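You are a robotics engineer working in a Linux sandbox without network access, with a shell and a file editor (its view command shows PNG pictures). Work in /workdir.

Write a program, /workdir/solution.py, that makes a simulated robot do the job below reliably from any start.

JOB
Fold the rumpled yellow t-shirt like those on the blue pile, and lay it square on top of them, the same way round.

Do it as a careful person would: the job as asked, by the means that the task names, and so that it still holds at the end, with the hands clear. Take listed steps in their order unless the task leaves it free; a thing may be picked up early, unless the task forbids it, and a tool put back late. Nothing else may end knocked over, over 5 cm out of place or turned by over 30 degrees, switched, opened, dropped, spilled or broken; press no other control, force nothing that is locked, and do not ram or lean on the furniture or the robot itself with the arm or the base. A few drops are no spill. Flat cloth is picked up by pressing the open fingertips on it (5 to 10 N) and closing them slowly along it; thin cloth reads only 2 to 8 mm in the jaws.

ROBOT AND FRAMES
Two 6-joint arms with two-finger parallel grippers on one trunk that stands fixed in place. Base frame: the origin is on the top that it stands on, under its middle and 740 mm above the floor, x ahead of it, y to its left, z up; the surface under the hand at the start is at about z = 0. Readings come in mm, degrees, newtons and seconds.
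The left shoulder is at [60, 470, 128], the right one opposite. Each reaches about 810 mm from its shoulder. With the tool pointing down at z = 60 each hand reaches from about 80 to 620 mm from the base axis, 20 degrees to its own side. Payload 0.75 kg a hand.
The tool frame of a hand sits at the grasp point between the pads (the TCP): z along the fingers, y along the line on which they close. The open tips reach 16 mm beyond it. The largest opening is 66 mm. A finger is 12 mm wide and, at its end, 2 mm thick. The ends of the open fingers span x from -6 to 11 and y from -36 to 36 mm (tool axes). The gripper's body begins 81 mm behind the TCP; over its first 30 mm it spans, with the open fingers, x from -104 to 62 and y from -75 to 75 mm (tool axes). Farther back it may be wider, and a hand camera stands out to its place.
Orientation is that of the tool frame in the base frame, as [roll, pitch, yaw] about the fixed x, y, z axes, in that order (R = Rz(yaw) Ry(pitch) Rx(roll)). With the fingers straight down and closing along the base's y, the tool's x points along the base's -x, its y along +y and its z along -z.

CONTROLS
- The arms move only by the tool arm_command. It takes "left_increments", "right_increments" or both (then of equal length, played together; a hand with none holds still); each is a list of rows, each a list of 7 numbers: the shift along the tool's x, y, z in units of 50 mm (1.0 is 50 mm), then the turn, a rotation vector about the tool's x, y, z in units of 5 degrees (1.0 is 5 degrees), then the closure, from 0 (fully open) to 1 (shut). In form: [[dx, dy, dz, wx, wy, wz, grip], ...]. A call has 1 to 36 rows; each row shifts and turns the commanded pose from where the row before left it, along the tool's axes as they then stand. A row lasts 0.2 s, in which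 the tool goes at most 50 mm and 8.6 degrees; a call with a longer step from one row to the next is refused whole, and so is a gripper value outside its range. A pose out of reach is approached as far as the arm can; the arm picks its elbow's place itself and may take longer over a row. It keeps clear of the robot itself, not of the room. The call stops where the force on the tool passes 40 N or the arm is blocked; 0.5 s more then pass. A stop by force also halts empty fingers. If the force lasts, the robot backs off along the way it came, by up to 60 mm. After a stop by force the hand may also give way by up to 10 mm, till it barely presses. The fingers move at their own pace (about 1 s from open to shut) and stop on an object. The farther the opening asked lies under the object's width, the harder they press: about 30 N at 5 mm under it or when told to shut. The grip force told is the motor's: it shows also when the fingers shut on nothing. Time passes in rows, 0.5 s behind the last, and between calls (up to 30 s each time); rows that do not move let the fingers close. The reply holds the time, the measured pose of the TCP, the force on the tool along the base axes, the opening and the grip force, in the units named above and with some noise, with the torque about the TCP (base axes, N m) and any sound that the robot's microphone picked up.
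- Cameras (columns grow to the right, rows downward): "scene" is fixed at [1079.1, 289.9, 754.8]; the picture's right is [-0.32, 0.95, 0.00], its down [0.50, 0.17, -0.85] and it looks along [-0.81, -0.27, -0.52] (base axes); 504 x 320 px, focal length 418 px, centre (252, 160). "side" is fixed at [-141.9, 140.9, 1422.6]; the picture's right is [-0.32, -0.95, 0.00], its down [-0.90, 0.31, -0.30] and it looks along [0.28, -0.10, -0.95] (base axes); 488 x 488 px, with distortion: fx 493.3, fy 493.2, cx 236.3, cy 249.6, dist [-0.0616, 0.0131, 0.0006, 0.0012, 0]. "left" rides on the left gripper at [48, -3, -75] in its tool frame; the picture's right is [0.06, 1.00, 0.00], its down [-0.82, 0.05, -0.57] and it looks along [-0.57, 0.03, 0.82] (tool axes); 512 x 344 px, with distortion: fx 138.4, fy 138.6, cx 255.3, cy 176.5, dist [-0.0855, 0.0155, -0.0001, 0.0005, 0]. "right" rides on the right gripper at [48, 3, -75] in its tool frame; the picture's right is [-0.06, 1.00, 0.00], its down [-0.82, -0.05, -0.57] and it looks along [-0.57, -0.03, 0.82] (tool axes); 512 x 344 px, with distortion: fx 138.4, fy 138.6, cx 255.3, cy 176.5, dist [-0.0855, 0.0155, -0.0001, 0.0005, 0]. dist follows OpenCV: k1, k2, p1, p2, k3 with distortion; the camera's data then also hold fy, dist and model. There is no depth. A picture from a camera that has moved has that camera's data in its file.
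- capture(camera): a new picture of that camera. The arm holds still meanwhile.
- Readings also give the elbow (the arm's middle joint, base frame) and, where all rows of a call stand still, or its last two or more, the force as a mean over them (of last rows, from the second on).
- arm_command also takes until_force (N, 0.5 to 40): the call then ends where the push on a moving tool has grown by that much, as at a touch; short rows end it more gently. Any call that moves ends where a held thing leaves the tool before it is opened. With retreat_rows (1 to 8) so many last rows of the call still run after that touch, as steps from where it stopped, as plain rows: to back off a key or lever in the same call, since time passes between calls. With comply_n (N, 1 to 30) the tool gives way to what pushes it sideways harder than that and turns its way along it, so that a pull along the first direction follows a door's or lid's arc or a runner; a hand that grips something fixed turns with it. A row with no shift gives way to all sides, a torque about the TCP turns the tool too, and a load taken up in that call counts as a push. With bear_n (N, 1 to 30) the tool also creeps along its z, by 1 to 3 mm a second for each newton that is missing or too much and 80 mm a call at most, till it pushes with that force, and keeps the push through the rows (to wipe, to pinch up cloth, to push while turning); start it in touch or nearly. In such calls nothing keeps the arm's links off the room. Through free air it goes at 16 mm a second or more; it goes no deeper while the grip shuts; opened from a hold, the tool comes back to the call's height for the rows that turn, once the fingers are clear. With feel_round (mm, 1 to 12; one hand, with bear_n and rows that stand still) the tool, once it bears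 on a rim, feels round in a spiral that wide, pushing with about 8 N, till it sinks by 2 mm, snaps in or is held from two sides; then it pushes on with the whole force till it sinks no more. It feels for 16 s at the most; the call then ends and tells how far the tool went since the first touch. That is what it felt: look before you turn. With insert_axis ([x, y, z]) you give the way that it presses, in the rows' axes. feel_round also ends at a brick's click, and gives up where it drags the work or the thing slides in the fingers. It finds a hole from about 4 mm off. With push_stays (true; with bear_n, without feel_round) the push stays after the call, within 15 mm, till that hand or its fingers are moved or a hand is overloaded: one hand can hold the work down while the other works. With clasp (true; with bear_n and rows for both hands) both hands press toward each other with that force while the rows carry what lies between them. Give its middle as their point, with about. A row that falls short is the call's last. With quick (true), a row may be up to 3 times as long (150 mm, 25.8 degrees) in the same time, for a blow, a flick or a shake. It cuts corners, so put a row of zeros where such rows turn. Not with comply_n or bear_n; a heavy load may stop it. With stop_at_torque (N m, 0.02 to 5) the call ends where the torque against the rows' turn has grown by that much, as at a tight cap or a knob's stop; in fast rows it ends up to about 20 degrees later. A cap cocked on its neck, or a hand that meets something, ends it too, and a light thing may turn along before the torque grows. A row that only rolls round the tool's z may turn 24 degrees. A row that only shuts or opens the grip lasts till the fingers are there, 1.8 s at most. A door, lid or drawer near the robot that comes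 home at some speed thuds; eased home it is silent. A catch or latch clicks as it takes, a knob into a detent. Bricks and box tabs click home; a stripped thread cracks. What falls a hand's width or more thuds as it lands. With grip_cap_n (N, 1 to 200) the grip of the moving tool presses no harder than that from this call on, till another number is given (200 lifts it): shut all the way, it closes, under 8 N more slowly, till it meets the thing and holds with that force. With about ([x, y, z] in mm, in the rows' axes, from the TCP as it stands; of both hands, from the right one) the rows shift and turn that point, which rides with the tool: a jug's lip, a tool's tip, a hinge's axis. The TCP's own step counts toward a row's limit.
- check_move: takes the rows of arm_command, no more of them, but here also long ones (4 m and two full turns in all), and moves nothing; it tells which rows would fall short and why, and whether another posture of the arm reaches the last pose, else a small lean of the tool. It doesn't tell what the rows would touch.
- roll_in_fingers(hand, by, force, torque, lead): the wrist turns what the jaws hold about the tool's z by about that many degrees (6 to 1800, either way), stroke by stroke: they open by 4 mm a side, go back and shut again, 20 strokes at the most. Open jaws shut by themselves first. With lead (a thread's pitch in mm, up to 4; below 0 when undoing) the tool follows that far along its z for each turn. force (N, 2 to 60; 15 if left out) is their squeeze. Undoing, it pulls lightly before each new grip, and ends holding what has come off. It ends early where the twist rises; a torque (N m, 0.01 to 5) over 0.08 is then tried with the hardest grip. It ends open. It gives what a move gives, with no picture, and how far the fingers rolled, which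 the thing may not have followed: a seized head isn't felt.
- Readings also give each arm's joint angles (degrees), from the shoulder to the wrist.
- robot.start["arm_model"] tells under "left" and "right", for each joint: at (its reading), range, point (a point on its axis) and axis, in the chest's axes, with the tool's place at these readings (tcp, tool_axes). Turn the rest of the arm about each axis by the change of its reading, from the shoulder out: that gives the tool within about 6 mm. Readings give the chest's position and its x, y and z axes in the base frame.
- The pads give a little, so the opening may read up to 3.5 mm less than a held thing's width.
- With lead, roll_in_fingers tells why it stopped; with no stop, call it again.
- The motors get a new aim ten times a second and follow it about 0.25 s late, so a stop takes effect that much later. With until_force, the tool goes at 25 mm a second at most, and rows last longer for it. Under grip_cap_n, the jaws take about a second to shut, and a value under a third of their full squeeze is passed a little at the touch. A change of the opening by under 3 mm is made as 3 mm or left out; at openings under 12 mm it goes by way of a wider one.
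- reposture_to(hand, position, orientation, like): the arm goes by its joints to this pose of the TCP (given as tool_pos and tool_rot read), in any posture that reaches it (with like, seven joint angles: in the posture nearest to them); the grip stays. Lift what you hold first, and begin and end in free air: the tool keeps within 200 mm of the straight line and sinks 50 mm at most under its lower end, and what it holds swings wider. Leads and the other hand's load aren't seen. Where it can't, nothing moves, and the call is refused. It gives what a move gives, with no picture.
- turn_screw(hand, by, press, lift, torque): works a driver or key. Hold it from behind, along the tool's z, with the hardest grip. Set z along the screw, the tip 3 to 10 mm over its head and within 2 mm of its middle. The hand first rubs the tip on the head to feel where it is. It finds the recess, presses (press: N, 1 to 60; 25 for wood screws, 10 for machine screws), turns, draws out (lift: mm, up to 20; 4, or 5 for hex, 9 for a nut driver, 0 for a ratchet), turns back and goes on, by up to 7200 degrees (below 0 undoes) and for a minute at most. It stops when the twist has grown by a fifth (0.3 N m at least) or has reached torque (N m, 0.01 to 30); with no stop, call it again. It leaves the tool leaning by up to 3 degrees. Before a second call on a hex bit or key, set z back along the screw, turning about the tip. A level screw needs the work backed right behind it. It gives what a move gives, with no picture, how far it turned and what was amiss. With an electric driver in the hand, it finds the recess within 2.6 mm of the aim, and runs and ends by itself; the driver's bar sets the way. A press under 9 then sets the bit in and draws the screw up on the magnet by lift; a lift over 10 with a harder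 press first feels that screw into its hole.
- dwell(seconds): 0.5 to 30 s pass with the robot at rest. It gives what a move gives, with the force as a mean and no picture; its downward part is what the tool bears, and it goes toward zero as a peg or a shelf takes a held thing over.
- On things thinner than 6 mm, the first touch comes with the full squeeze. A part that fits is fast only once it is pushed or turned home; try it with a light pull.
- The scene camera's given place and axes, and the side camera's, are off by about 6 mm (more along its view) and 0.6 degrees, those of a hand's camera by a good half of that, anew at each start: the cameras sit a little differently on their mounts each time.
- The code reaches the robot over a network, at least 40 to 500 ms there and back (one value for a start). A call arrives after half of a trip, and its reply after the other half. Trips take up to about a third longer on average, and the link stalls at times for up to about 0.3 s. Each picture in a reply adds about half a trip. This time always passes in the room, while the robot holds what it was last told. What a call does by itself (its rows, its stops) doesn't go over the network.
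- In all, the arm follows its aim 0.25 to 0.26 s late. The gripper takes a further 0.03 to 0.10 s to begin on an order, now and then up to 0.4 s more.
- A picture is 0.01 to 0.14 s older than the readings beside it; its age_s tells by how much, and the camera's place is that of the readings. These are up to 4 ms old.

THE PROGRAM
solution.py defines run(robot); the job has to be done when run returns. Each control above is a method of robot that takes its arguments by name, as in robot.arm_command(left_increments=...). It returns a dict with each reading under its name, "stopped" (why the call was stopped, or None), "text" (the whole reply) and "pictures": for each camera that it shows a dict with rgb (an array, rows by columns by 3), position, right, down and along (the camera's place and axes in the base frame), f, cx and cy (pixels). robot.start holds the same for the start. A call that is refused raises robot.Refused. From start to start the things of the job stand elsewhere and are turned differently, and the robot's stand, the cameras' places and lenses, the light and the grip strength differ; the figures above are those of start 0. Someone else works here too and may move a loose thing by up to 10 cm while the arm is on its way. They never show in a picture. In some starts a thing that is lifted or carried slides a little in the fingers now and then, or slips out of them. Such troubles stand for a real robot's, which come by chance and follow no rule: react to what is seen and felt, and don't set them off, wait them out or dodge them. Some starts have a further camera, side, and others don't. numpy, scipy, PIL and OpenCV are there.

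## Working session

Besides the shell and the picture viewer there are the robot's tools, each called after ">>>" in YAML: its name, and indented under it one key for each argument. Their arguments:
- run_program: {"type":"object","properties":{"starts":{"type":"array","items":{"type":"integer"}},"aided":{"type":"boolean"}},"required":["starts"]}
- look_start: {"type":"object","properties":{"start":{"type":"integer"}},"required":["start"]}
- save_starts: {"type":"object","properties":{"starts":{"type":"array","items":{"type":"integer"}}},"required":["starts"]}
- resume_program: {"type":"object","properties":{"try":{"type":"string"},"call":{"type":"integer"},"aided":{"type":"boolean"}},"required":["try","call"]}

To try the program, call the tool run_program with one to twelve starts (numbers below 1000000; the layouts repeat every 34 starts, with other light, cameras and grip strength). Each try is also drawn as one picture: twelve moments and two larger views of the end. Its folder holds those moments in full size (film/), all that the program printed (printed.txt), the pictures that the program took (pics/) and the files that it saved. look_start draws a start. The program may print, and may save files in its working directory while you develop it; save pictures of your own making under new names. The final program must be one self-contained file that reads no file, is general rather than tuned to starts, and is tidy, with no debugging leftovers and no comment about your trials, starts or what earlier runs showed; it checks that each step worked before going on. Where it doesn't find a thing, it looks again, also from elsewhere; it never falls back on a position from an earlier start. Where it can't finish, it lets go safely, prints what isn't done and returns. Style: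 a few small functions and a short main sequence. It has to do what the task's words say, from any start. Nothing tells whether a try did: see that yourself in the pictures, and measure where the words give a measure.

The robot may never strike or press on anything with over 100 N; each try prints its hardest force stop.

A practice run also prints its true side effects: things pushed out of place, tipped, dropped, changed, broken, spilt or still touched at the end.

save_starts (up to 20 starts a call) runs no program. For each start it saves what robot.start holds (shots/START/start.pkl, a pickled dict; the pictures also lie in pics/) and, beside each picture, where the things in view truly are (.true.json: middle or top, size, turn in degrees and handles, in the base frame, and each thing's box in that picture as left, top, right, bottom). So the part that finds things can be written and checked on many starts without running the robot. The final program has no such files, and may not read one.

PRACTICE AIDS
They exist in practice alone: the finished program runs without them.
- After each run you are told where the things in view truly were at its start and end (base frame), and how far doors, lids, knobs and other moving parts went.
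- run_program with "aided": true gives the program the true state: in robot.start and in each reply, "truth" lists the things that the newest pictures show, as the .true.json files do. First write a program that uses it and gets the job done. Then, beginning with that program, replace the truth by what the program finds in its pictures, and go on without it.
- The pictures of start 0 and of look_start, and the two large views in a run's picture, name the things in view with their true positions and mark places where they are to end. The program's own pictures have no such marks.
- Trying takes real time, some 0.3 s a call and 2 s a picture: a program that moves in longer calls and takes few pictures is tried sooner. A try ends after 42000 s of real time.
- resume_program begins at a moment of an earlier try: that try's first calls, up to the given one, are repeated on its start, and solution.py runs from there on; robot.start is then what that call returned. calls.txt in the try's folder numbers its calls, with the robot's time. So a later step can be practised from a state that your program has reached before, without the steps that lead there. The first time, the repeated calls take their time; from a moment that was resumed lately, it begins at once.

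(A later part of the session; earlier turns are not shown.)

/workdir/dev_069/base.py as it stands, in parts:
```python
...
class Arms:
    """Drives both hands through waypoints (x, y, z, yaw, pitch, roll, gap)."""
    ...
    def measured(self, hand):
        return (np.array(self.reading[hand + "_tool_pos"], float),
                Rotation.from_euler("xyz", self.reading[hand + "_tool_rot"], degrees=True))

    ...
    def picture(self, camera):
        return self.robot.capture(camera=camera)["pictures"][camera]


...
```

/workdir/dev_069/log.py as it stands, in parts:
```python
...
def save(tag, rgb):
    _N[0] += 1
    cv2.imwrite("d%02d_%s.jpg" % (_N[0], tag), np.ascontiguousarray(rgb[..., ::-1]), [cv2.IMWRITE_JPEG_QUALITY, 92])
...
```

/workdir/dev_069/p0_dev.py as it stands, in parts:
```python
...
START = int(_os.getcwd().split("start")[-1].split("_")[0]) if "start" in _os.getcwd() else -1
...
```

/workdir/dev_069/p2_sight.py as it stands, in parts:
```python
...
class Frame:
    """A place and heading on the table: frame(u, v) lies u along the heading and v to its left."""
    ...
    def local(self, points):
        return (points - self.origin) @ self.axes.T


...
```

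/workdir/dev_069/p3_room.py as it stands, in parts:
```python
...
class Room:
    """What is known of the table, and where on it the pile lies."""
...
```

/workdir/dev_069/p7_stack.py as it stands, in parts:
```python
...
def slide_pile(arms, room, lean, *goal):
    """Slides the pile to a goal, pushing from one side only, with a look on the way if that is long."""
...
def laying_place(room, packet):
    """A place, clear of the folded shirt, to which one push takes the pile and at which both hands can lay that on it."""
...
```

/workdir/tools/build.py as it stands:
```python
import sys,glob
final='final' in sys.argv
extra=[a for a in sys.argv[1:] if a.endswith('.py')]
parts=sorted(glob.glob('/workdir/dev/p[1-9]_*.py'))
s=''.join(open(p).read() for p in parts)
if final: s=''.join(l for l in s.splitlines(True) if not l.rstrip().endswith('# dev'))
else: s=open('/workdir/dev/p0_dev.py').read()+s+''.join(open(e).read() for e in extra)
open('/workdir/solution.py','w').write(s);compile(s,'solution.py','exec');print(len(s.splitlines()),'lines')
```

>>> run_program:
  starts: [500,501,502,503,504,505,506,507,508,509,510,511]
  aided: false

```text
start 500: the program ran to its end; ended at 603 s after 295 calls; force stops 0; side effects: none; picture: runs/069_start500/film.png
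truly, at the start (base frame, mm): yellow t-shirt middle [278.0, 99.0, 28.0], its own corners (two of the hem, then the upper outer ends) [[330.0, 59.0, 2.0], [335.0, 151.0, 2.0], [317.0, 187.0, 1.0], [289.0, 6.0, 1.0]], the middle of its top edge [192.0, 154.0, 2.0], 20% lying open; folded blue t-shirt middle [512.0, 414.0, 31.0], turned 46.0 degrees; folded blue t-shirt middle [518.0, 420.0, 10.0], turned 44.0 degrees; sale sign middle [332.0, 658.0, 71.0], turned 45.0 degrees
truly, at the end (base frame, mm): yellow t-shirt middle [515.0, 403.0, 56.0], its own corners (two of the hem, then the upper outer ends) [[405.0, 447.0, 61.0], [493.0, 525.0, 50.0], [469.0, 382.0, 51.0], [513.0, 466.0, 64.0]], the middle of its top edge [439.0, 476.0, 58.0], 26% lying open; sale sign middle [332.0, 658.0, 71.0], turned 45.0 degrees; folded blue t-shirt middle [507.0, 408.0, 31.0], turned 46.0 degrees; folded blue t-shirt middle [510.0, 412.0, 10.0], turned 45.0 degrees
The shirt is folded and lies on the pile.

start 501: the program ran to its end; ended at 564 s after 252 calls; force stops 0; side effects: none; picture: runs/069_start501/film.png
truly, at the start (base frame, mm): yellow t-shirt middle [193.0, -96.0, 28.0], its own corners (two of the hem, then the upper outer ends) [[133.0, -121.0, 2.0], [209.0, -172.0, 2.0], [250.0, -175.0, 1.0], [108.0, -59.0, 1.0]], the middle of its top edge [285.0, -51.0, 2.0], 20% lying open; folded blue t-shirt middle [485.0, -441.0, 31.0], turned -44.0 degrees; folded blue t-shirt middle [491.0, -448.0, 10.0], turned -46.0 degrees
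truly, at the end (base frame, mm): yellow t-shirt middle [476.0, -453.0, 55.0], its own corners (two of the hem, then the upper outer ends) [[512.0, -321.0, 55.0], [578.0, -417.0, 51.0], [480.0, -392.0, 54.0], [539.0, -454.0, 58.0]], the middle of its top edge [547.0, -375.0, 49.0], 27% lying open; folded blue t-shirt middle [483.0, -436.0, 31.0], turned -47.0 degrees; folded blue t-shirt middle [485.0, -437.0, 10.0], turned -48.0 degrees
The shirt is folded and lies on the pile.

start 502: the program ran to its end; ended at 569 s after 279 calls; force stops 0; side effects: none; picture: runs/069_start502/film.png
truly, at the start (base frame, mm): yellow t-shirt middle [134.0, -257.0, 28.0], its own corners (two of the hem, then the upper outer ends) [[199.0, -267.0, 2.0], [160.0, -184.0, 2.0], [127.0, -161.0, 1.0], [188.0, -334.0, 1.0]], the middle of its top edge [33.0, -248.0, 2.0], 20% lying open; folded blue t-shirt middle [119.0, 205.0, 31.0], turned 91.0 degrees; folded blue t-shirt middle [120.0, 213.0, 10.0], turned 89.0 degrees
truly, at the end (base frame, mm): yellow t-shirt middle [135.0, 205.0, 56.0], its own corners (two of the hem, then the upper outer ends) [[53.0, 154.0, 44.0], [53.0, 282.0, 46.0], [78.0, 165.0, 57.0], [59.0, 208.0, 50.0]], the middle of its top edge [19.0, 214.0, 36.0], 29% lying open; folded blue t-shirt middle [139.0, 209.0, 31.0], turned 90.0 degrees; folded blue t-shirt middle [113.0, 213.0, 10.0], turned 91.0 degrees
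The shirt is folded and lies on the pile.

start 503: the program ran to its end; ended at 940 s after 434 calls; force stops 0; side effects: none; picture: runs/069_start503/film.png
truly, at the start (base frame, mm): yellow t-shirt middle [144.0, -204.0, 28.0], its own corners (two of the hem, then the upper outer ends) [[197.0, -243.0, 2.0], [200.0, -151.0, 2.0], [181.0, -115.0, 1.0], [157.0, -297.0, 1.0]], the middle of its top edge [57.0, -151.0, 2.0], 21% lying open; folded blue t-shirt middle [119.0, 205.0, 31.0], turned 91.0 degrees; folded blue t-shirt middle [120.0, 213.0, 10.0], turned 89.0 degrees
truly, at the end (base frame, mm): yellow t-shirt middle [123.0, 206.0, 55.0], its own corners (two of the hem, then the upper outer ends) [[44.0, 141.0, 46.0], [11.0, 287.0, 40.0], [86.0, 189.0, 50.0], [82.0, 233.0, 52.0]], the middle of its top edge [10.0, 202.0, 44.0], 29% lying open; folded blue t-shirt middle [119.0, 210.0, 31.0], turned 86.0 degrees; folded blue t-shirt middle [111.0, 209.0, 10.0], turned 87.0 degrees
The shirt is folded and lies on the pile.

start 504: the program ran to its end; ended at 707 s after 301 calls; force stops 0; side effects: none; picture: runs/069_start504/film.png
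truly, at the start (base frame, mm): yellow t-shirt middle [193.0, -248.0, 28.0], its own corners (two of the hem, then the upper outer ends) [[258.0, -260.0, 2.0], [221.0, -176.0, 2.0], [188.0, -152.0, 1.0], [245.0, -326.0, 1.0]], the middle of its top edge [92.0, -238.0, 2.0], 20% lying open
truly, at the end (base frame, mm): yellow t-shirt middle [125.0, 204.0, 54.0], its own corners (two of the hem, then the upper outer ends) [[23.0, 123.0, 47.0], [38.0, 263.0, 59.0], [76.0, 175.0, 47.0], [71.0, 239.0, 58.0]], the middle of its top edge [14.0, 208.0, 43.0], 28% lying open; folded blue t-shirt middle [125.0, 203.0, 31.0], turned 90.0 degrees; folded blue t-shirt middle [115.0, 213.0, 10.0], turned 89.0 degrees
The shirt is folded and lies on the pile.

start 505: the program ran to its end; ended at 339 s after 182 calls; force stops 0; side effects: none; picture: runs/069_start505/film.png
truly, at the start (base frame, mm): yellow t-shirt middle [216.0, 54.0, 28.0], its own corners (two of the hem, then the upper outer ends) [[249.0, -3.0, 2.0], [290.0, 79.0, 2.0], [287.0, 120.0, 1.0], [190.0, -36.0, 1.0]], the middle of its top edge [159.0, 138.0, 2.0], 21% lying open; folded blue t-shirt middle [512.0, 414.0, 31.0], turned 46.0 degrees; folded blue t-shirt middle [518.0, 420.0, 10.0], turned 44.0 degrees; sale sign middle [332.0, 658.0, 71.0], turned 45.0 degrees
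truly, at the end (base frame, mm): yellow t-shirt middle [512.0, 398.0, 53.0], its own corners (two of the hem, then the upper outer ends) [[400.0, 422.0, 46.0], [486.0, 502.0, 50.0], [457.0, 409.0, 49.0], [487.0, 441.0, 54.0]], the middle of its top edge [442.0, 483.0, 43.0], 29% lying open; sale sign middle [332.0, 658.0, 71.0], turned 45.0 degrees; folded blue t-shirt middle [504.0, 405.0, 31.0], turned 44.0 degrees; folded blue t-shirt middle [508.0, 409.0, 10.0], turned 44.0 degrees
The shirt is folded and lies on the pile.

start 506: the program ran to its end; ended at 532 s after 260 calls; force stops 0; side effects: none; picture: runs/069_start506/film.png
truly, at the start (base frame, mm): yellow t-shirt middle [201.0, 52.0, 28.0], its own corners (two of the hem, then the upper outer ends) [[240.0, 0.0, 2.0], [271.0, 86.0, 2.0], [263.0, 127.0, 1.0], [186.0, -40.0, 1.0]], the middle of its top edge [134.0, 129.0, 2.0], 20% lying open; folded blue t-shirt middle [512.0, 414.0, 31.0], turned 46.0 degrees; folded blue t-shirt middle [518.0, 420.0, 10.0], turned 44.0 degrees; sale sign middle [332.0, 658.0, 71.0], turned 45.0 degrees
truly, at the end (base frame, mm): yellow t-shirt middle [508.0, 399.0, 54.0], its own corners (two of the hem, then the upper outer ends) [[424.0, 455.0, 46.0], [505.0, 532.0, 55.0], [442.0, 407.0, 58.0], [512.0, 471.0, 56.0]], the middle of its top edge [425.0, 463.0, 46.0], 28% lying open; sale sign middle [332.0, 658.0, 71.0], turned 45.0 degrees; folded blue t-shirt middle [508.0, 405.0, 31.0], turned 44.0 degrees; folded blue t-shirt middle [511.0, 408.0, 10.0], turned 44.0 degrees
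The shirt is folded and lies on the pile.

start 507: the program ran to its end; ended at 391 s after 185 calls; force stops 0; side effects: none; picture: runs/069_start507/film.png
truly, at the start (base frame, mm): yellow t-shirt middle [181.0, -208.0, 28.0], its own corners (two of the hem, then the upper outer ends) [[132.0, -250.0, 2.0], [220.0, -274.0, 2.0], [260.0, -264.0, 1.0], [88.0, -199.0, 1.0]], the middle of its top edge [253.0, -135.0, 2.0], 21% lying open; folded blue t-shirt middle [485.0, -441.0, 31.0], turned -44.0 degrees; folded blue t-shirt middle [491.0, -448.0, 10.0], turned -46.0 degrees
truly, at the end (base frame, mm): yellow t-shirt middle [469.0, -440.0, 57.0], its own corners (two of the hem, then the upper outer ends) [[502.0, -328.0, 51.0], [564.0, -402.0, 51.0], [464.0, -377.0, 65.0], [527.0, -420.0, 57.0]], the middle of its top edge [534.0, -357.0, 50.0], 26% lying open; folded blue t-shirt middle [474.0, -437.0, 31.0], turned -45.0 degrees; folded blue t-shirt middle [478.0, -440.0, 10.0], turned -45.0 degrees
The shirt is folded and lies on the pile.

start 508: the program ran to its end; ended at 352 s after 196 calls; force stops 0; side effects: none; picture: runs/069_start508/film.png
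truly, at the start (base frame, mm): yellow t-shirt middle [212.0, 45.0, 28.0], its own corners (two of the hem, then the upper outer ends) [[241.0, -14.0, 2.0], [286.0, 67.0, 2.0], [285.0, 107.0, 1.0], [181.0, -43.0, 1.0]], the middle of its top edge [159.0, 132.0, 2.0], 20% lying open; folded blue t-shirt middle [512.0, 414.0, 31.0], turned 46.0 degrees; folded blue t-shirt middle [518.0, 420.0, 10.0], turned 44.0 degrees; sale sign middle [332.0, 658.0, 71.0], turned 45.0 degrees
truly, at the end (base frame, mm): yellow t-shirt middle [511.0, 398.0, 54.0], its own corners (two of the hem, then the upper outer ends) [[416.0, 433.0, 55.0], [497.0, 513.0, 46.0], [448.0, 397.0, 52.0], [499.0, 468.0, 58.0]], the middle of its top edge [423.0, 472.0, 43.0], 29% lying open; sale sign middle [332.0, 658.0, 71.0], turned 45.0 degrees; folded blue t-shirt middle [505.0, 403.0, 31.0], turned 46.0 degrees; folded blue t-shirt middle [508.0, 408.0, 10.0], turned 45.0 degrees
The shirt is folded and lies on the pile.

start 509: the program ran to its end; ended at 289 s after 164 calls; force stops 0; side effects: none; picture: runs/069_start509/film.png
truly, at the start (base frame, mm): yellow t-shirt middle [259.0, 135.0, 28.0], its own corners (two of the hem, then the upper outer ends) [[267.0, 70.0, 2.0], [336.0, 131.0, 2.0], [349.0, 169.0, 1.0], [201.0, 62.0, 1.0]], the middle of its top edge [239.0, 235.0, 2.0], 21% lying open; folded blue t-shirt middle [512.0, 414.0, 31.0], turned 46.0 degrees; folded blue t-shirt middle [518.0, 420.0, 10.0], turned 44.0 degrees
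truly, at the end (base frame, mm): yellow t-shirt middle [519.0, 402.0, 58.0], its own corners (two of the hem, then the upper outer ends) [[418.0, 445.0, 43.0], [499.0, 501.0, 45.0], [461.0, 390.0, 51.0], [518.0, 460.0, 70.0]], the middle of its top edge [449.0, 484.0, 43.0], 26% lying open; sale sign middle [332.0, 658.0, 71.0], turned 45.0 degrees; folded blue t-shirt middle [506.0, 406.0, 31.0], turned 46.0 degrees; folded blue t-shirt middle [510.0, 410.0, 10.0], turned 45.0 degrees
The shirt is folded and lies on the pile.

start 510: the program ran to its end; ended at 331 s after 173 calls; force stops 0; side effects: none; picture: runs/069_start510/film.png
truly, at the start (base frame, mm): yellow t-shirt middle [85.0, -151.0, 28.0], its own corners (two of the hem, then the upper outer ends) [[40.0, -199.0, 2.0], [131.0, -213.0, 2.0], [169.0, -199.0, 1.0], [-8.0, -152.0, 1.0]], the middle of its top edge [149.0, -72.0, 2.0], 20% lying open; folded blue t-shirt middle [414.0, -370.0, 31.0], turned -44.0 degrees; folded blue t-shirt middle [420.0, -377.0, 10.0], turned -46.0 degrees
truly, at the end (base frame, mm): yellow t-shirt middle [403.0, -373.0, 55.0], its own corners (two of the hem, then the upper outer ends) [[455.0, -266.0, 53.0], [522.0, -342.0, 52.0], [392.0, -305.0, 63.0], [444.0, -394.0, 61.0]], the middle of its top edge [483.0, -299.0, 52.0], 26% lying open; folded blue t-shirt middle [408.0, -362.0, 31.0], turned -46.0 degrees; folded blue t-shirt middle [413.0, -367.0, 10.0], turned -47.0 degrees
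The shirt is folded and lies on the pile.

start 511: the program ran to its end; ended at 375 s after 204 calls; force stops 0; side effects: none; picture: runs/069_start511/film.png
truly, at the start (base frame, mm): yellow t-shirt middle [166.0, -180.0, 28.0], its own corners (two of the hem, then the upper outer ends) [[127.0, -232.0, 2.0], [219.0, -236.0, 2.0], [255.0, -217.0, 1.0], [73.0, -192.0, 1.0]], the middle of its top edge [220.0, -93.0, 2.0], 20% lying open; folded blue t-shirt middle [485.0, -441.0, 31.0], turned -44.0 degrees; folded blue t-shirt middle [491.0, -447.0, 10.0], turned -46.0 degrees
truly, at the end (base frame, mm): yellow t-shirt middle [481.0, -434.0, 56.0], its own corners (two of the hem, then the upper outer ends) [[522.0, -331.0, 55.0], [581.0, -398.0, 46.0], [481.0, -362.0, 67.0], [540.0, -446.0, 57.0]], the middle of its top edge [557.0, -362.0, 48.0], 25% lying open; folded blue t-shirt middle [480.0, -433.0, 31.0], turned -46.0 degrees; folded blue t-shirt middle [483.0, -437.0, 10.0], turned -48.0 degrees
The shirt is folded and lies on the pile.
```

```bash
cd /workdir; grep -n "# dev\|log(" solution.py; cat tools/last.py; cat > work/j69.py <<'E'
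import numpy as np
D={500:((515,403),(405,447),(493,525),(439,476),(507,408),46,(510,412),(512,414),(518,420)),
501:((476,-453),(512,-321),(578,-417),(547,-375),(483,-436),-47,(485,-437),(485,-441),(491,-448)),
502:((135,205),(53,154),(53,282),(19,214),(139,209),90,(113,213),(119,205),(120,213)),
503:((123,206),(44,141),(11,287),(10,202),(119,210),86,(111,209),(119,205),(120,213)),
504:((125,204),(23,123),(38,263),(14,208),(125,203),90,(115,213),(119,205),(120,213)),
505:((512,398),(400,422),(486,502),(442,483),(504,405),44,(508,409),(512,414),(518,420)),
506:((508,399),(424,455),(505,532),(425,463),(508,405),44,(511,408),(512,414),(518,420)),
507:((469,-440),(502,-328),(564,-402),(534,-357),(474,-437),-45,(478,-440),(485,-441),(491,-448)),
508:((511,398),(416,433),(497,513),(423,472),(505,403),46,(508,408),(512,414),(518,420)),
509:((519,402),(418,445),(499,501),(449,484),(506,406),46,(510,410),(512,414),(518,420)),
510:((403,-373),(455,-266),(522,-342),(483,-299),(408,-362),-46,(413,-367),(414,-370),(420,-377)),
511:((481,-434),(522,-331),(581,-398),(557,-362),(480,-433),-46,(483,-437),(485,-441),(491,-447))}
for s,(m,h1,h2,n,p,y,lo,p0,l0) in D.items():
    a=np.radians(y+90);A=np.array([[np.cos(a),np.sin(a)],[-np.sin(a),np.cos(a)]]);L=lambda q:(A@(np.array(q)-p)).round().astype(int).tolist()
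    print(s,'mid',L(m),'neck',L(n),'hem',L(h1),L(h2),'lower',L(lo),'pile moved',round(np.linalg.norm(np.subtract(p,p0))),round(np.linalg.norm(np.subtract(lo,l0))))
E
python work/j69.py; python tools/last.py 069 500,501,502,503,504,505,506,507,508,509,510,511 1 4
```

```text
516:        grain = cv2.cornerMinEigenVal(cv2.GaussianBlur(np.log(view.light + 0.03), (0, 0), 1.6), 11)
import sys,glob,cv2,json,os,numpy as np
sys.path.insert(0,'/workdir/tools');from mont import mont
G={};exec(open('/workdir/final_064.py').read().replace('        r, g, b = np.moveaxis(top','        self.top = top\n        r, g, b = np.moveaxis(top'),G);globals().update(G)
def load(f):
    p=json.load(open(f[:-4]+'.json'));p['rgb']=cv2.imread(f)[...,::-1]
    p['pose']=np.array(p['position']),Rotation.from_matrix(np.array([p[k] for k in('right','down','along')]).T);return p
if __name__=='__main__' or True:
  ims=[];lab=[];n=int(sys.argv[3])
  for s in sys.argv[2].split(','):
    for f in sorted(glob.glob(f'/workdir/runs/{sys.argv[1]}_start{s}/pics/*.png'),key=lambda f:int(os.path.basename(f).split('_')[0]))[-n:]:
        p=load(f);cam=f.split('_')[-1][:-4];v=View(p,cam,55);m=blob((v.yellow|v.blue)&(v.sharpness>0.1))
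        c=to_cell(GRID[m].mean(0));uu=np.dstack(np.meshgrid(np.arange(-170,170,1.1),np.arange(-170,170,1.1)))/2.5+c
        im=np.clip(v.top*190,0,255).astype(np.uint8)*(v.sharpness>0)[...,None]
        ims.append(cv2.remap(im,*np.float32(np.moveaxis(uu,2,0)),cv2.INTER_CUBIC)[...,::-1]);lab.append(s+' '+os.path.basename(f)[:-4]+' %d,%d'%tuple(GRID[m].mean(0)))
  cv2.imwrite('/workdir/view/a.png',mont(ims,int(sys.argv[4]),1,lab))
500 mid [-9, -2] neck [96, -2] hem [100, 43] [91, -74] lower [1, -5] pile moved 8 11
501 mid [-17, -8] neck [88, 1] hem [100, 64] [82, -51] lower [1, -2] pile moved 5 13
502 mid [4, 4] neck [120, -5] hem [86, 55] [86, -73] lower [26, -4] pile moved 20 7
503 mid [-4, 4] neck [108, 16] hem [70, 74] [113, -69] lower [8, 2] pile moved 5 10
504 mid [0, -1] neck [111, -5] hem [102, 80] [87, -60] lower [10, -10] pile moved 6 5
505 mid [-11, -1] neck [99, -10] hem [84, 63] [82, -54] lower [0, -6] pile moved 12 15
506 mid [-4, 4] neck [99, 19] hem [94, 26] [93, -86] lower [0, -4] pile moved 10 14
507 mid [-6, 1] neck [99, 14] hem [97, 57] [88, -39] lower [1, -5] pile moved 12 15
508 mid [-8, -1] neck [107, 7] hem [85, 40] [82, -74] lower [1, -6] pile moved 13 16
509 mid [-12, -6] neck [95, -17] hem [90, 33] [71, -63] lower [0, -6] pile moved 10 13
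510 mid [-11, -4] neck [98, -7] hem [100, 36] [96, -65] lower [0, -7] pile moved 10 12
511 mid [0, -1] neck [105, -2] hem [101, 44] [97, -45] lower [-1, -5] pile moved 9 13
```

View /workdir/view/a.png

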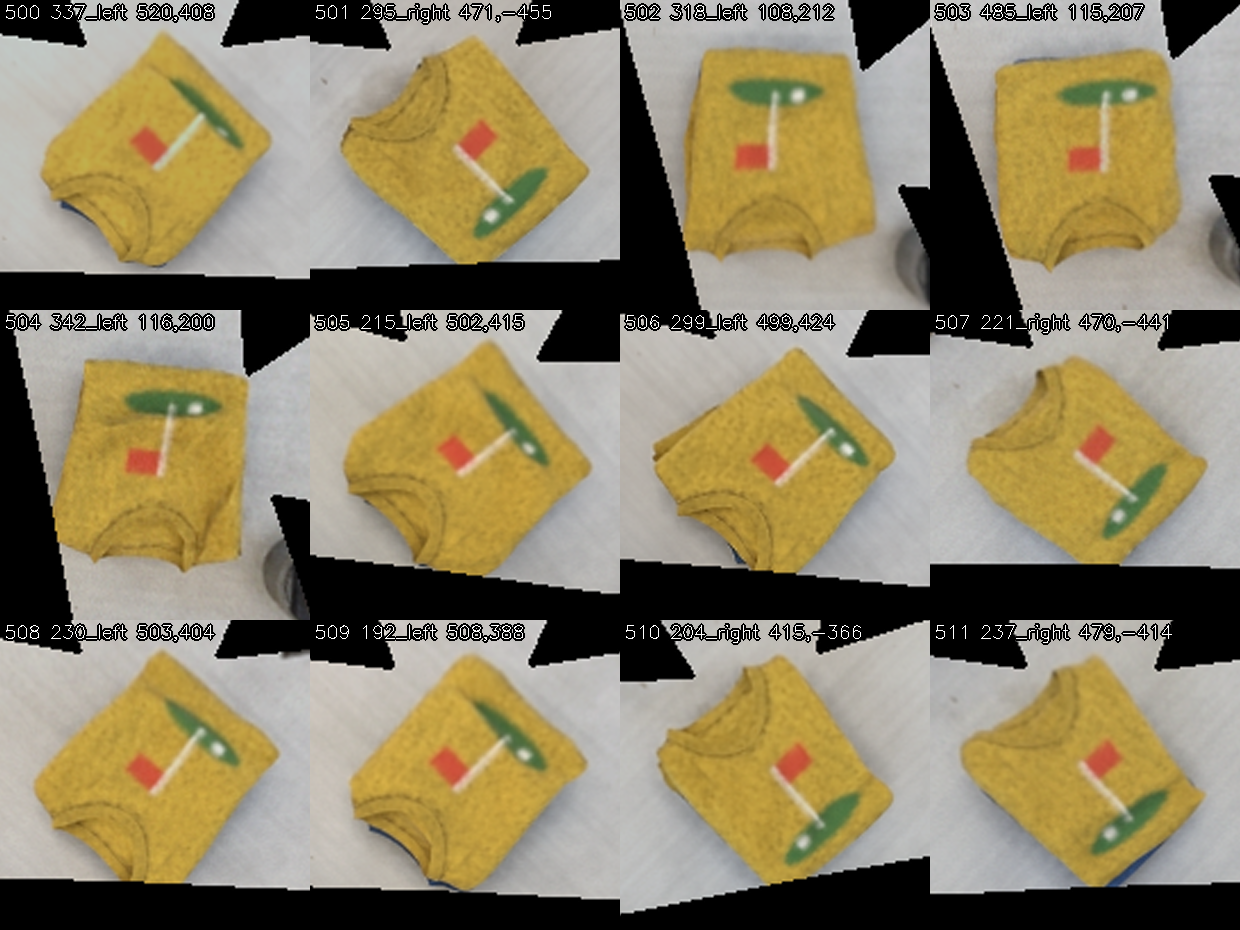

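View /workdir/runs/069_start502/film.png

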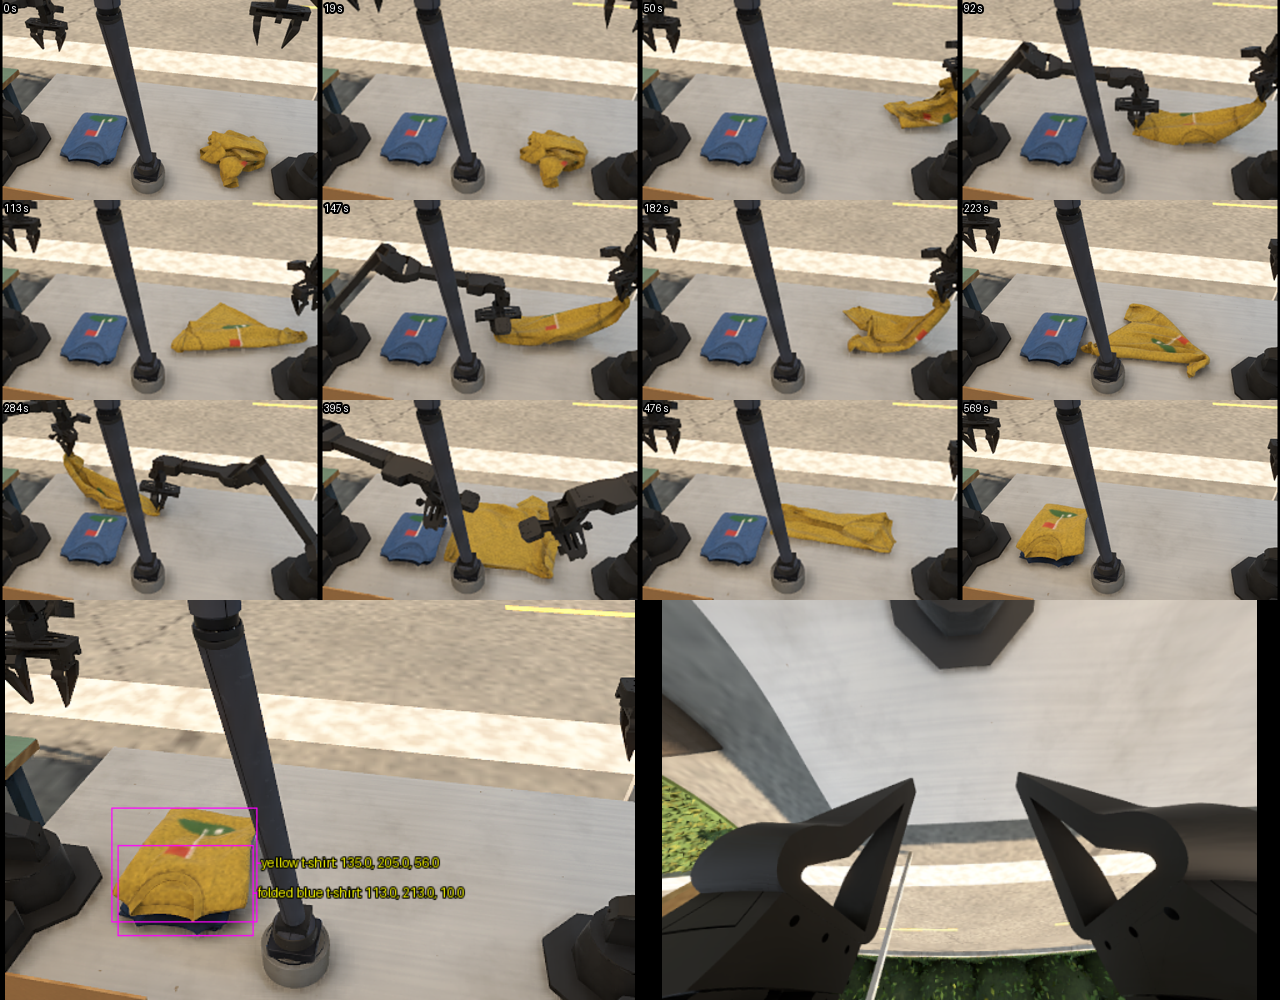

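```bash
cd /workdir; ls runs/069_start502/film; ls runs/069_start502/pics/*.png | sort -t/ -k4 -n | tail -16 | xargs -n1 basename | tr '\n' ' '; cat runs/069_start502/pics/318_left.json; python tools/last.py 069 502 15 5
```

```text
00_0s.png
01_19s.png
02_50s.png
03_92s.png
04_113s.png
05_147s.png
06_182s.png
07_223s.png
08_284s.png
09_395s.png
10_476s.png
11_569s.png
256_left.png 257_right.png 265_side.png 267_right.png 268_left.png 274_right.png 276_left.png 283_left.png 285_right.png 287_right.png 289_left.png 291_left.png 292_right.png 309_left.png 311_left.png 318_left.png {"position": [121.1, 212.3, 383.7], "right": [0.9588, 0.2799, -0.0478], "down": [0.2585, -0.791, 0.5546], "along": [0.1174, -0.5441, -0.8308], "f": 138.4, "cx": 255.3, "cy": 176.5, "fy": 138.6, "dist": [-0.0855, 0.0155, -0.0001, 0.0005, 0], "model": "radial", "age_s": 0.049}
```

View /workdir/view/a.png

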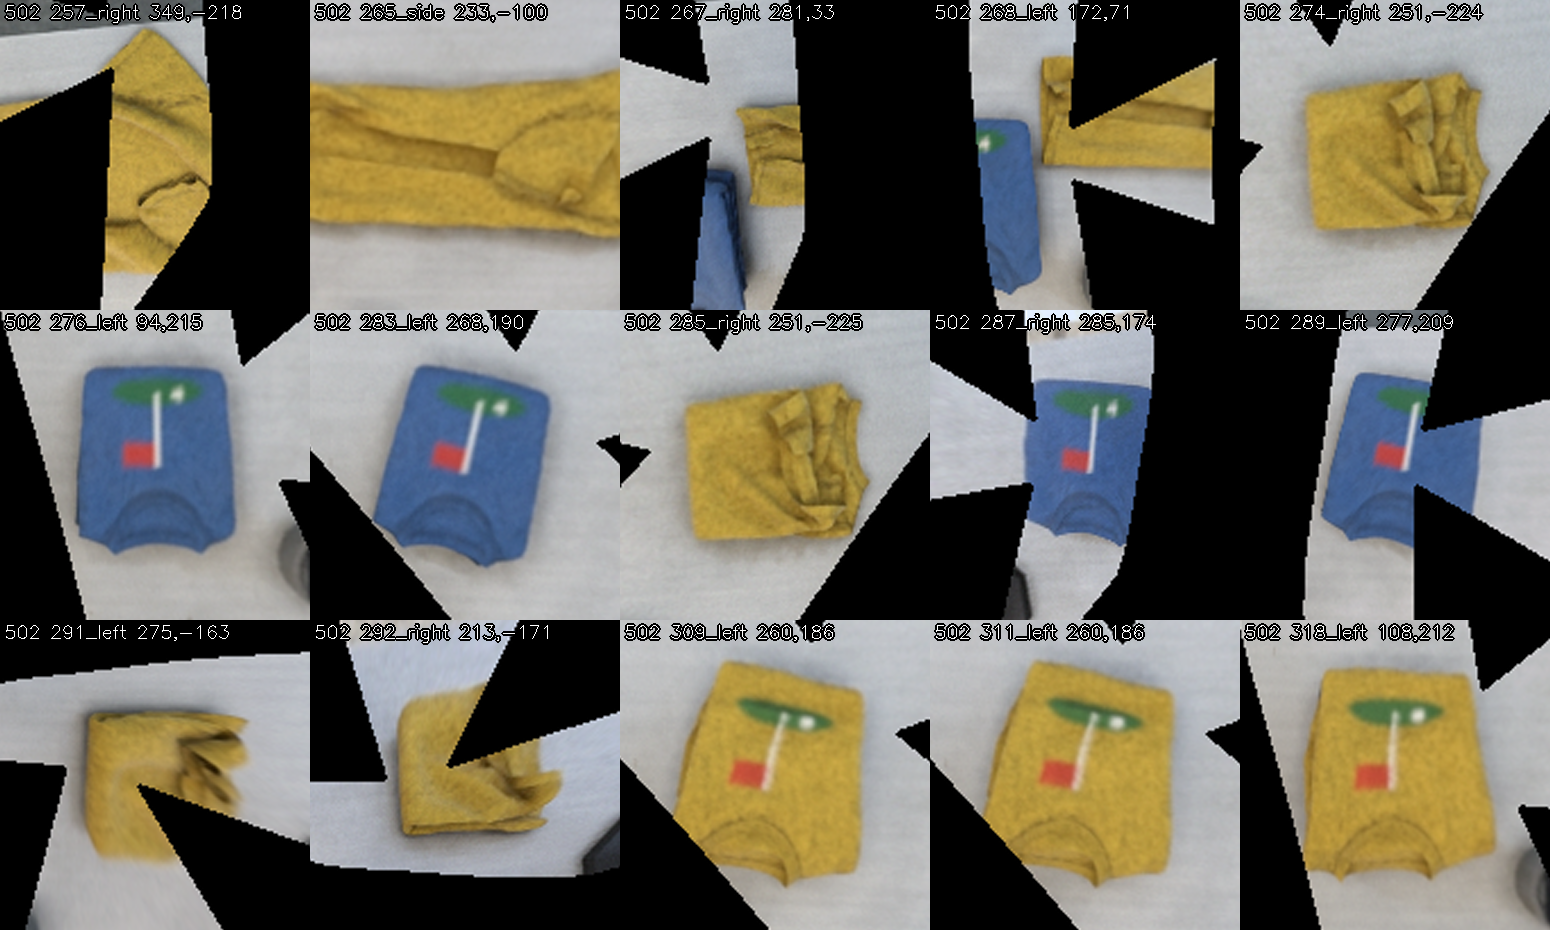

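```bash
cd /workdir; cat > dev/e70.py <<'E'

def run(robot):
    arms = Arms(robot); room = Room(arms)
    lin, lback = {502: (8, 35), 503: (8, 35), 504: (8, 20), 536: (20, 35), 537: (20, 20), 538: (30, 35), 513: (14, 27), 522: (20, 35)}[START]
    def tell(tag):
        p = TRUTH["pile"]; F = Frame(p["centre"][:2], p["yaw"] + 90)
        print(tag, p["centre"][:2], p["yaw"], "lower", F.local(np.array(TRUTH["lower"][:2])).round().tolist(), TRUTH["lower"][2], "seen", F.local(room.pile.origin).round().tolist())
    plain = arms.move
    def move(*a, **k):
        r = plain(*a, **k)
        if k.get("speed") == 90: save("scene", arms.picture("scene")["rgb"]); save("hand", arms.picture("left")["rgb"]); print("  z", arms.measured("left")[0][2].round())
        return r
    arms.move = move
    tell("first")
    slide_pile(arms, room, lin, laying_place(room, Frame((251, -215), -88))); tell("in %d" % lin)
    slide_pile(arms, room, lback, room.home.origin, room.home.angle); tell("back %d" % lback)
E
python tools/build.py dev/e70.py
```

```text
1396 lines
```

>>> run_program:
  starts: [502,503,504,536,537,538,513,522]
  aided: true

```text
start 502: the program ran to its end; ended at 56 s after 45 calls; force stops 0; side effects: none; picture: runs/070_start502/film.png
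truly, at the start (base frame, mm): yellow t-shirt middle [134.0, -257.0, 28.0], its own corners (two of the hem, then the upper outer ends) [[199.0, -267.0, 2.0], [160.0, -184.0, 2.0], [127.0, -161.0, 1.0], [188.0, -334.0, 1.0]], the middle of its top edge [33.0, -248.0, 2.0], 20% lying open; folded blue t-shirt middle [119.0, 205.0, 31.0], turned 91.0 degrees; folded blue t-shirt middle [120.0, 213.0, 10.0], turned 89.0 degrees
truly, at the end (base frame, mm): yellow t-shirt middle [134.0, -257.0, 28.0], its own corners (two of the hem, then the upper outer ends) [[199.0, -267.0, 2.0], [160.0, -184.0, 2.0], [127.0, -161.0, 1.0], [188.0, -334.0, 1.0]], the middle of its top edge [33.0, -248.0, 2.0], 20% lying open; folded blue t-shirt middle [126.0, 206.0, 31.0], turned 89.0 degrees; folded blue t-shirt middle [114.0, 213.0, 10.0], turned 89.0 degrees; sale sign middle [-180.0, 250.0, 71.0], turned 90.0 degrees
first [119.0, 205.0] 91.0 lower [-1.0, -8.0] 89.0 seen [-7.0, -3.0]
  z 26.0
in 8 [283.0, 184.0] 77.0 lower [10.0, -11.0] 76.0 seen [-6.0, -2.0]
  z 30.0
back 35 [126.0, 206.0] 89.0 lower [12.0, -7.0] 89.0 seen [-6.0, -0.0]

start 503: the program ran to its end; ended at 63 s after 46 calls; force stops 0; side effects: none; picture: runs/070_start503/film.png
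truly, at the start (base frame, mm): yellow t-shirt middle [144.0, -204.0, 28.0], its own corners (two of the hem, then the upper outer ends) [[197.0, -243.0, 2.0], [200.0, -151.0, 2.0], [181.0, -115.0, 1.0], [157.0, -297.0, 1.0]], the middle of its top edge [57.0, -151.0, 2.0], 21% lying open; folded blue t-shirt middle [119.0, 205.0, 31.0], turned 91.0 degrees; folded blue t-shirt middle [120.0, 213.0, 10.0], turned 89.0 degrees
truly, at the end (base frame, mm): yellow t-shirt middle [144.0, -204.0, 28.0], its own corners (two of the hem, then the upper outer ends) [[197.0, -243.0, 2.0], [200.0, -151.0, 2.0], [181.0, -115.0, 1.0], [157.0, -297.0, 1.0]], the middle of its top edge [57.0, -151.0, 2.0], 21% lying open; folded blue t-shirt middle [121.0, 209.0, 31.0], turned 90.0 degrees; folded blue t-shirt middle [112.0, 217.0, 10.0], turned 89.0 degrees; sale sign middle [-180.0, 250.0, 71.0], turned 90.0 degrees
first [119.0, 205.0] 91.0 lower [-1.0, -8.0] 89.0 seen [-1.0, -5.0]
  z 27.0
in 8 [287.0, 184.0] 75.0 lower [9.0, -12.0] 74.0 seen [2.0, -1.0]
  z 20.0
back 35 [121.0, 209.0] 90.0 lower [9.0, -8.0] 89.0 seen [-0.0, -3.0]

start 504: the program ran to its end; ended at 69 s after 45 calls; force stops 0; side effects: none; picture: runs/070_start504/film.png
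truly, at the start (base frame, mm): yellow t-shirt middle [193.0, -248.0, 28.0], its own corners (two of the hem, then the upper outer ends) [[258.0, -260.0, 2.0], [221.0, -176.0, 2.0], [188.0, -152.0, 1.0], [245.0, -326.0, 1.0]], the middle of its top edge [92.0, -238.0, 2.0], 20% lying open
truly, at the end (base frame, mm): yellow t-shirt middle [193.0, -248.0, 28.0], its own corners (two of the hem, then the upper outer ends) [[258.0, -260.0, 2.0], [221.0, -176.0, 2.0], [188.0, -152.0, 1.0], [245.0, -326.0, 1.0]], the middle of its top edge [92.0, -238.0, 2.0], 20% lying open; folded blue t-shirt middle [122.0, 200.0, 31.0], turned 91.0 degrees; folded blue t-shirt middle [115.0, 210.0, 10.0], turned 89.0 degrees; sale sign middle [-180.0, 250.0, 71.0], turned 90.0 degrees
first [119.0, 205.0] 91.0 lower [-1.0, -8.0] 89.0 seen [-5.0, 1.0]
  z 25.0
in 8 [289.0, 191.0] 80.0 lower [10.0, -17.0] 80.0 seen [-4.0, 0.0]
  z 24.0
back 20 [122.0, 200.0] 91.0 lower [7.0, -10.0] 89.0 seen [-3.0, 0.0]

start 536: the program ran to its end; ended at 56 s after 45 calls; force stops 0; side effects: none; picture: runs/070_start536/film.png
truly, at the start (base frame, mm): yellow t-shirt middle [134.0, -257.0, 28.0], its own corners (two of the hem, then the upper outer ends) [[199.0, -267.0, 2.0], [160.0, -184.0, 2.0], [127.0, -161.0, 1.0], [188.0, -334.0, 1.0]], the middle of its top edge [33.0, -248.0, 2.0], 20% lying open
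truly, at the end (base frame, mm): yellow t-shirt middle [134.0, -257.0, 28.0], its own corners (two of the hem, then the upper outer ends) [[199.0, -267.0, 2.0], [160.0, -184.0, 2.0], [127.0, -161.0, 1.0], [188.0, -334.0, 1.0]], the middle of its top edge [33.0, -248.0, 2.0], 20% lying open; folded blue t-shirt middle [130.0, 200.0, 31.0], turned 93.0 degrees; folded blue t-shirt middle [121.0, 204.0, 10.0], turned 92.0 degrees; sale sign middle [-180.0, 250.0, 71.0], turned 90.0 degrees
first [119.0, 205.0] 91.0 lower [-1.0, -8.0] 89.0 seen [-11.0, 0.0]
  z 24.0
in 20 [279.0, 193.0] 78.0 lower [4.0, -13.0] 77.0 seen [-12.0, -3.0]
  z 32.0
back 35 [130.0, 200.0] 93.0 lower [9.0, -4.0] 92.0 seen [-10.0, 2.0]

start 537: the program ran to its end; ended at 54 s after 46 calls; force stops 0; side effects: none; picture: runs/070_start537/film.png
truly, at the start (base frame, mm): yellow t-shirt middle [144.0, -204.0, 28.0], its own corners (two of the hem, then the upper outer ends) [[197.0, -243.0, 2.0], [200.0, -151.0, 2.0], [181.0, -115.0, 1.0], [157.0, -297.0, 1.0]], the middle of its top edge [57.0, -151.0, 2.0], 21% lying open; folded blue t-shirt middle [119.0, 205.0, 31.0], turned 91.0 degrees; folded blue t-shirt middle [120.0, 213.0, 10.0], turned 89.0 degrees
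truly, at the end (base frame, mm): yellow t-shirt middle [144.0, -204.0, 28.0], its own corners (two of the hem, then the upper outer ends) [[197.0, -243.0, 2.0], [200.0, -151.0, 2.0], [181.0, -115.0, 1.0], [157.0, -297.0, 1.0]], the middle of its top edge [57.0, -151.0, 2.0], 21% lying open; folded blue t-shirt middle [122.0, 208.0, 31.0], turned 90.0 degrees; folded blue t-shirt middle [116.0, 217.0, 10.0], turned 89.0 degrees; sale sign middle [-180.0, 250.0, 71.0], turned 90.0 degrees
first [119.0, 205.0] 91.0 lower [-1.0, -8.0] 89.0 seen [-5.0, -2.0]
  z 27.0
in 20 [283.0, 189.0] 78.0 lower [4.0, -13.0] 77.0 seen [-3.0, -2.0]
  z 25.0
back 20 [122.0, 208.0] 90.0 lower [6.0, -9.0] 89.0 seen [-4.0, -2.0]

start 538: the program ran to its end; ended at 56 s after 45 calls; force stops 0; side effects: none; picture: runs/070_start538/film.png
truly, at the start (base frame, mm): yellow t-shirt middle [193.0, -248.0, 28.0], its own corners (two of the hem, then the upper outer ends) [[258.0, -260.0, 2.0], [221.0, -176.0, 2.0], [188.0, -152.0, 1.0], [245.0, -326.0, 1.0]], the middle of its top edge [92.0, -238.0, 2.0], 20% lying open; folded blue t-shirt middle [119.0, 205.0, 31.0], turned 91.0 degrees; folded blue t-shirt middle [120.0, 213.0, 10.0], turned 89.0 degrees
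truly, at the end (base frame, mm): yellow t-shirt middle [193.0, -248.0, 28.0], its own corners (two of the hem, then the upper outer ends) [[258.0, -260.0, 2.0], [221.0, -176.0, 2.0], [188.0, -152.0, 1.0], [245.0, -326.0, 1.0]], the middle of its top edge [92.0, -238.0, 2.0], 20% lying open; folded blue t-shirt middle [124.0, 206.0, 31.0], turned 90.0 degrees; folded blue t-shirt middle [121.0, 215.0, 10.0], turned 89.0 degrees; sale sign middle [-180.0, 250.0, 71.0], turned 90.0 degrees
first [119.0, 205.0] 91.0 lower [-1.0, -8.0] 89.0 seen [-10.0, 5.0]
  z 23.0
in 30 [282.0, 199.0] 83.0 lower [1.0, -14.0] 81.0 seen [-12.0, 2.0]
  z 23.0
back 35 [124.0, 206.0] 90.0 lower [3.0, -9.0] 89.0 seen [-10.0, 5.0]

start 513: the program ran to its end; ended at 69 s after 46 calls; force stops 0; side effects: none; picture: runs/070_start513/film.png
truly, at the start (base frame, mm): yellow t-shirt middle [141.0, -199.0, 28.0], its own corners (two of the hem, then the upper outer ends) [[197.0, -234.0, 2.0], [194.0, -142.0, 2.0], [173.0, -107.0, 1.0], [160.0, -290.0, 1.0]], the middle of its top edge [52.0, -151.0, 2.0], 21% lying open; folded blue t-shirt middle [119.0, 205.0, 31.0], turned 91.0 degrees; folded blue t-shirt middle [120.0, 213.0, 10.0], turned 89.0 degrees
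truly, at the end (base frame, mm): yellow t-shirt middle [141.0, -199.0, 28.0], its own corners (two of the hem, then the upper outer ends) [[197.0, -234.0, 2.0], [194.0, -142.0, 2.0], [173.0, -107.0, 1.0], [160.0, -290.0, 1.0]], the middle of its top edge [52.0, -151.0, 2.0], 21% lying open; folded blue t-shirt middle [128.0, 196.0, 31.0], turned 94.0 degrees; folded blue t-shirt middle [124.0, 199.0, 10.0], turned 94.0 degrees; sale sign middle [-180.0, 250.0, 71.0], turned 90.0 degrees
first [119.0, 205.0] 91.0 lower [-1.0, -8.0] 89.0 seen [-2.0, 3.0]
  z 25.0
in 14 [291.0, 194.0] 81.0 lower [8.0, -17.0] 80.0 seen [-3.0, 1.0]
  z 28.0
back 27 [128.0, 196.0] 94.0 lower [4.0, -3.0] 94.0 seen [-2.0, 3.0]

start 522: the program ran to its end; ended at 50 s after 45 calls; force stops 0; side effects: none; picture: runs/070_start522/film.png
truly, at the start (base frame, mm): yellow t-shirt middle [222.0, -189.0, 28.0], its own corners (two of the hem, then the upper outer ends) [[282.0, -216.0, 2.0], [266.0, -126.0, 2.0], [240.0, -94.0, 1.0], [254.0, -277.0, 1.0]], the middle of its top edge [127.0, -155.0, 2.0], 20% lying open; folded blue t-shirt middle [219.0, 205.0, 31.0], turned 91.0 degrees; folded blue t-shirt middle [220.0, 213.0, 10.0], turned 89.0 degrees
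truly, at the end (base frame, mm): yellow t-shirt middle [222.0, -189.0, 28.0], its own corners (two of the hem, then the upper outer ends) [[282.0, -216.0, 2.0], [266.0, -126.0, 2.0], [240.0, -94.0, 1.0], [254.0, -277.0, 1.0]], the middle of its top edge [127.0, -155.0, 2.0], 20% lying open; folded blue t-shirt middle [214.0, 210.0, 31.0], turned 89.0 degrees; folded blue t-shirt middle [213.0, 211.0, 10.0], turned 88.0 degrees; sale sign middle [-80.0, 250.0, 71.0], turned 90.0 degrees
first [219.0, 205.0] 91.0 lower [-1.0, -8.0] 89.0 seen [-2.0, -4.0]
  z 27.0
in 20 [241.0, 47.0] 108.0 lower [0.0, -3.0] 106.0 seen [-3.0, -7.0]
  z 18.0
back 35 [214.0, 210.0] 89.0 lower [1.0, -1.0] 88.0 seen [-2.0, -3.0]
```

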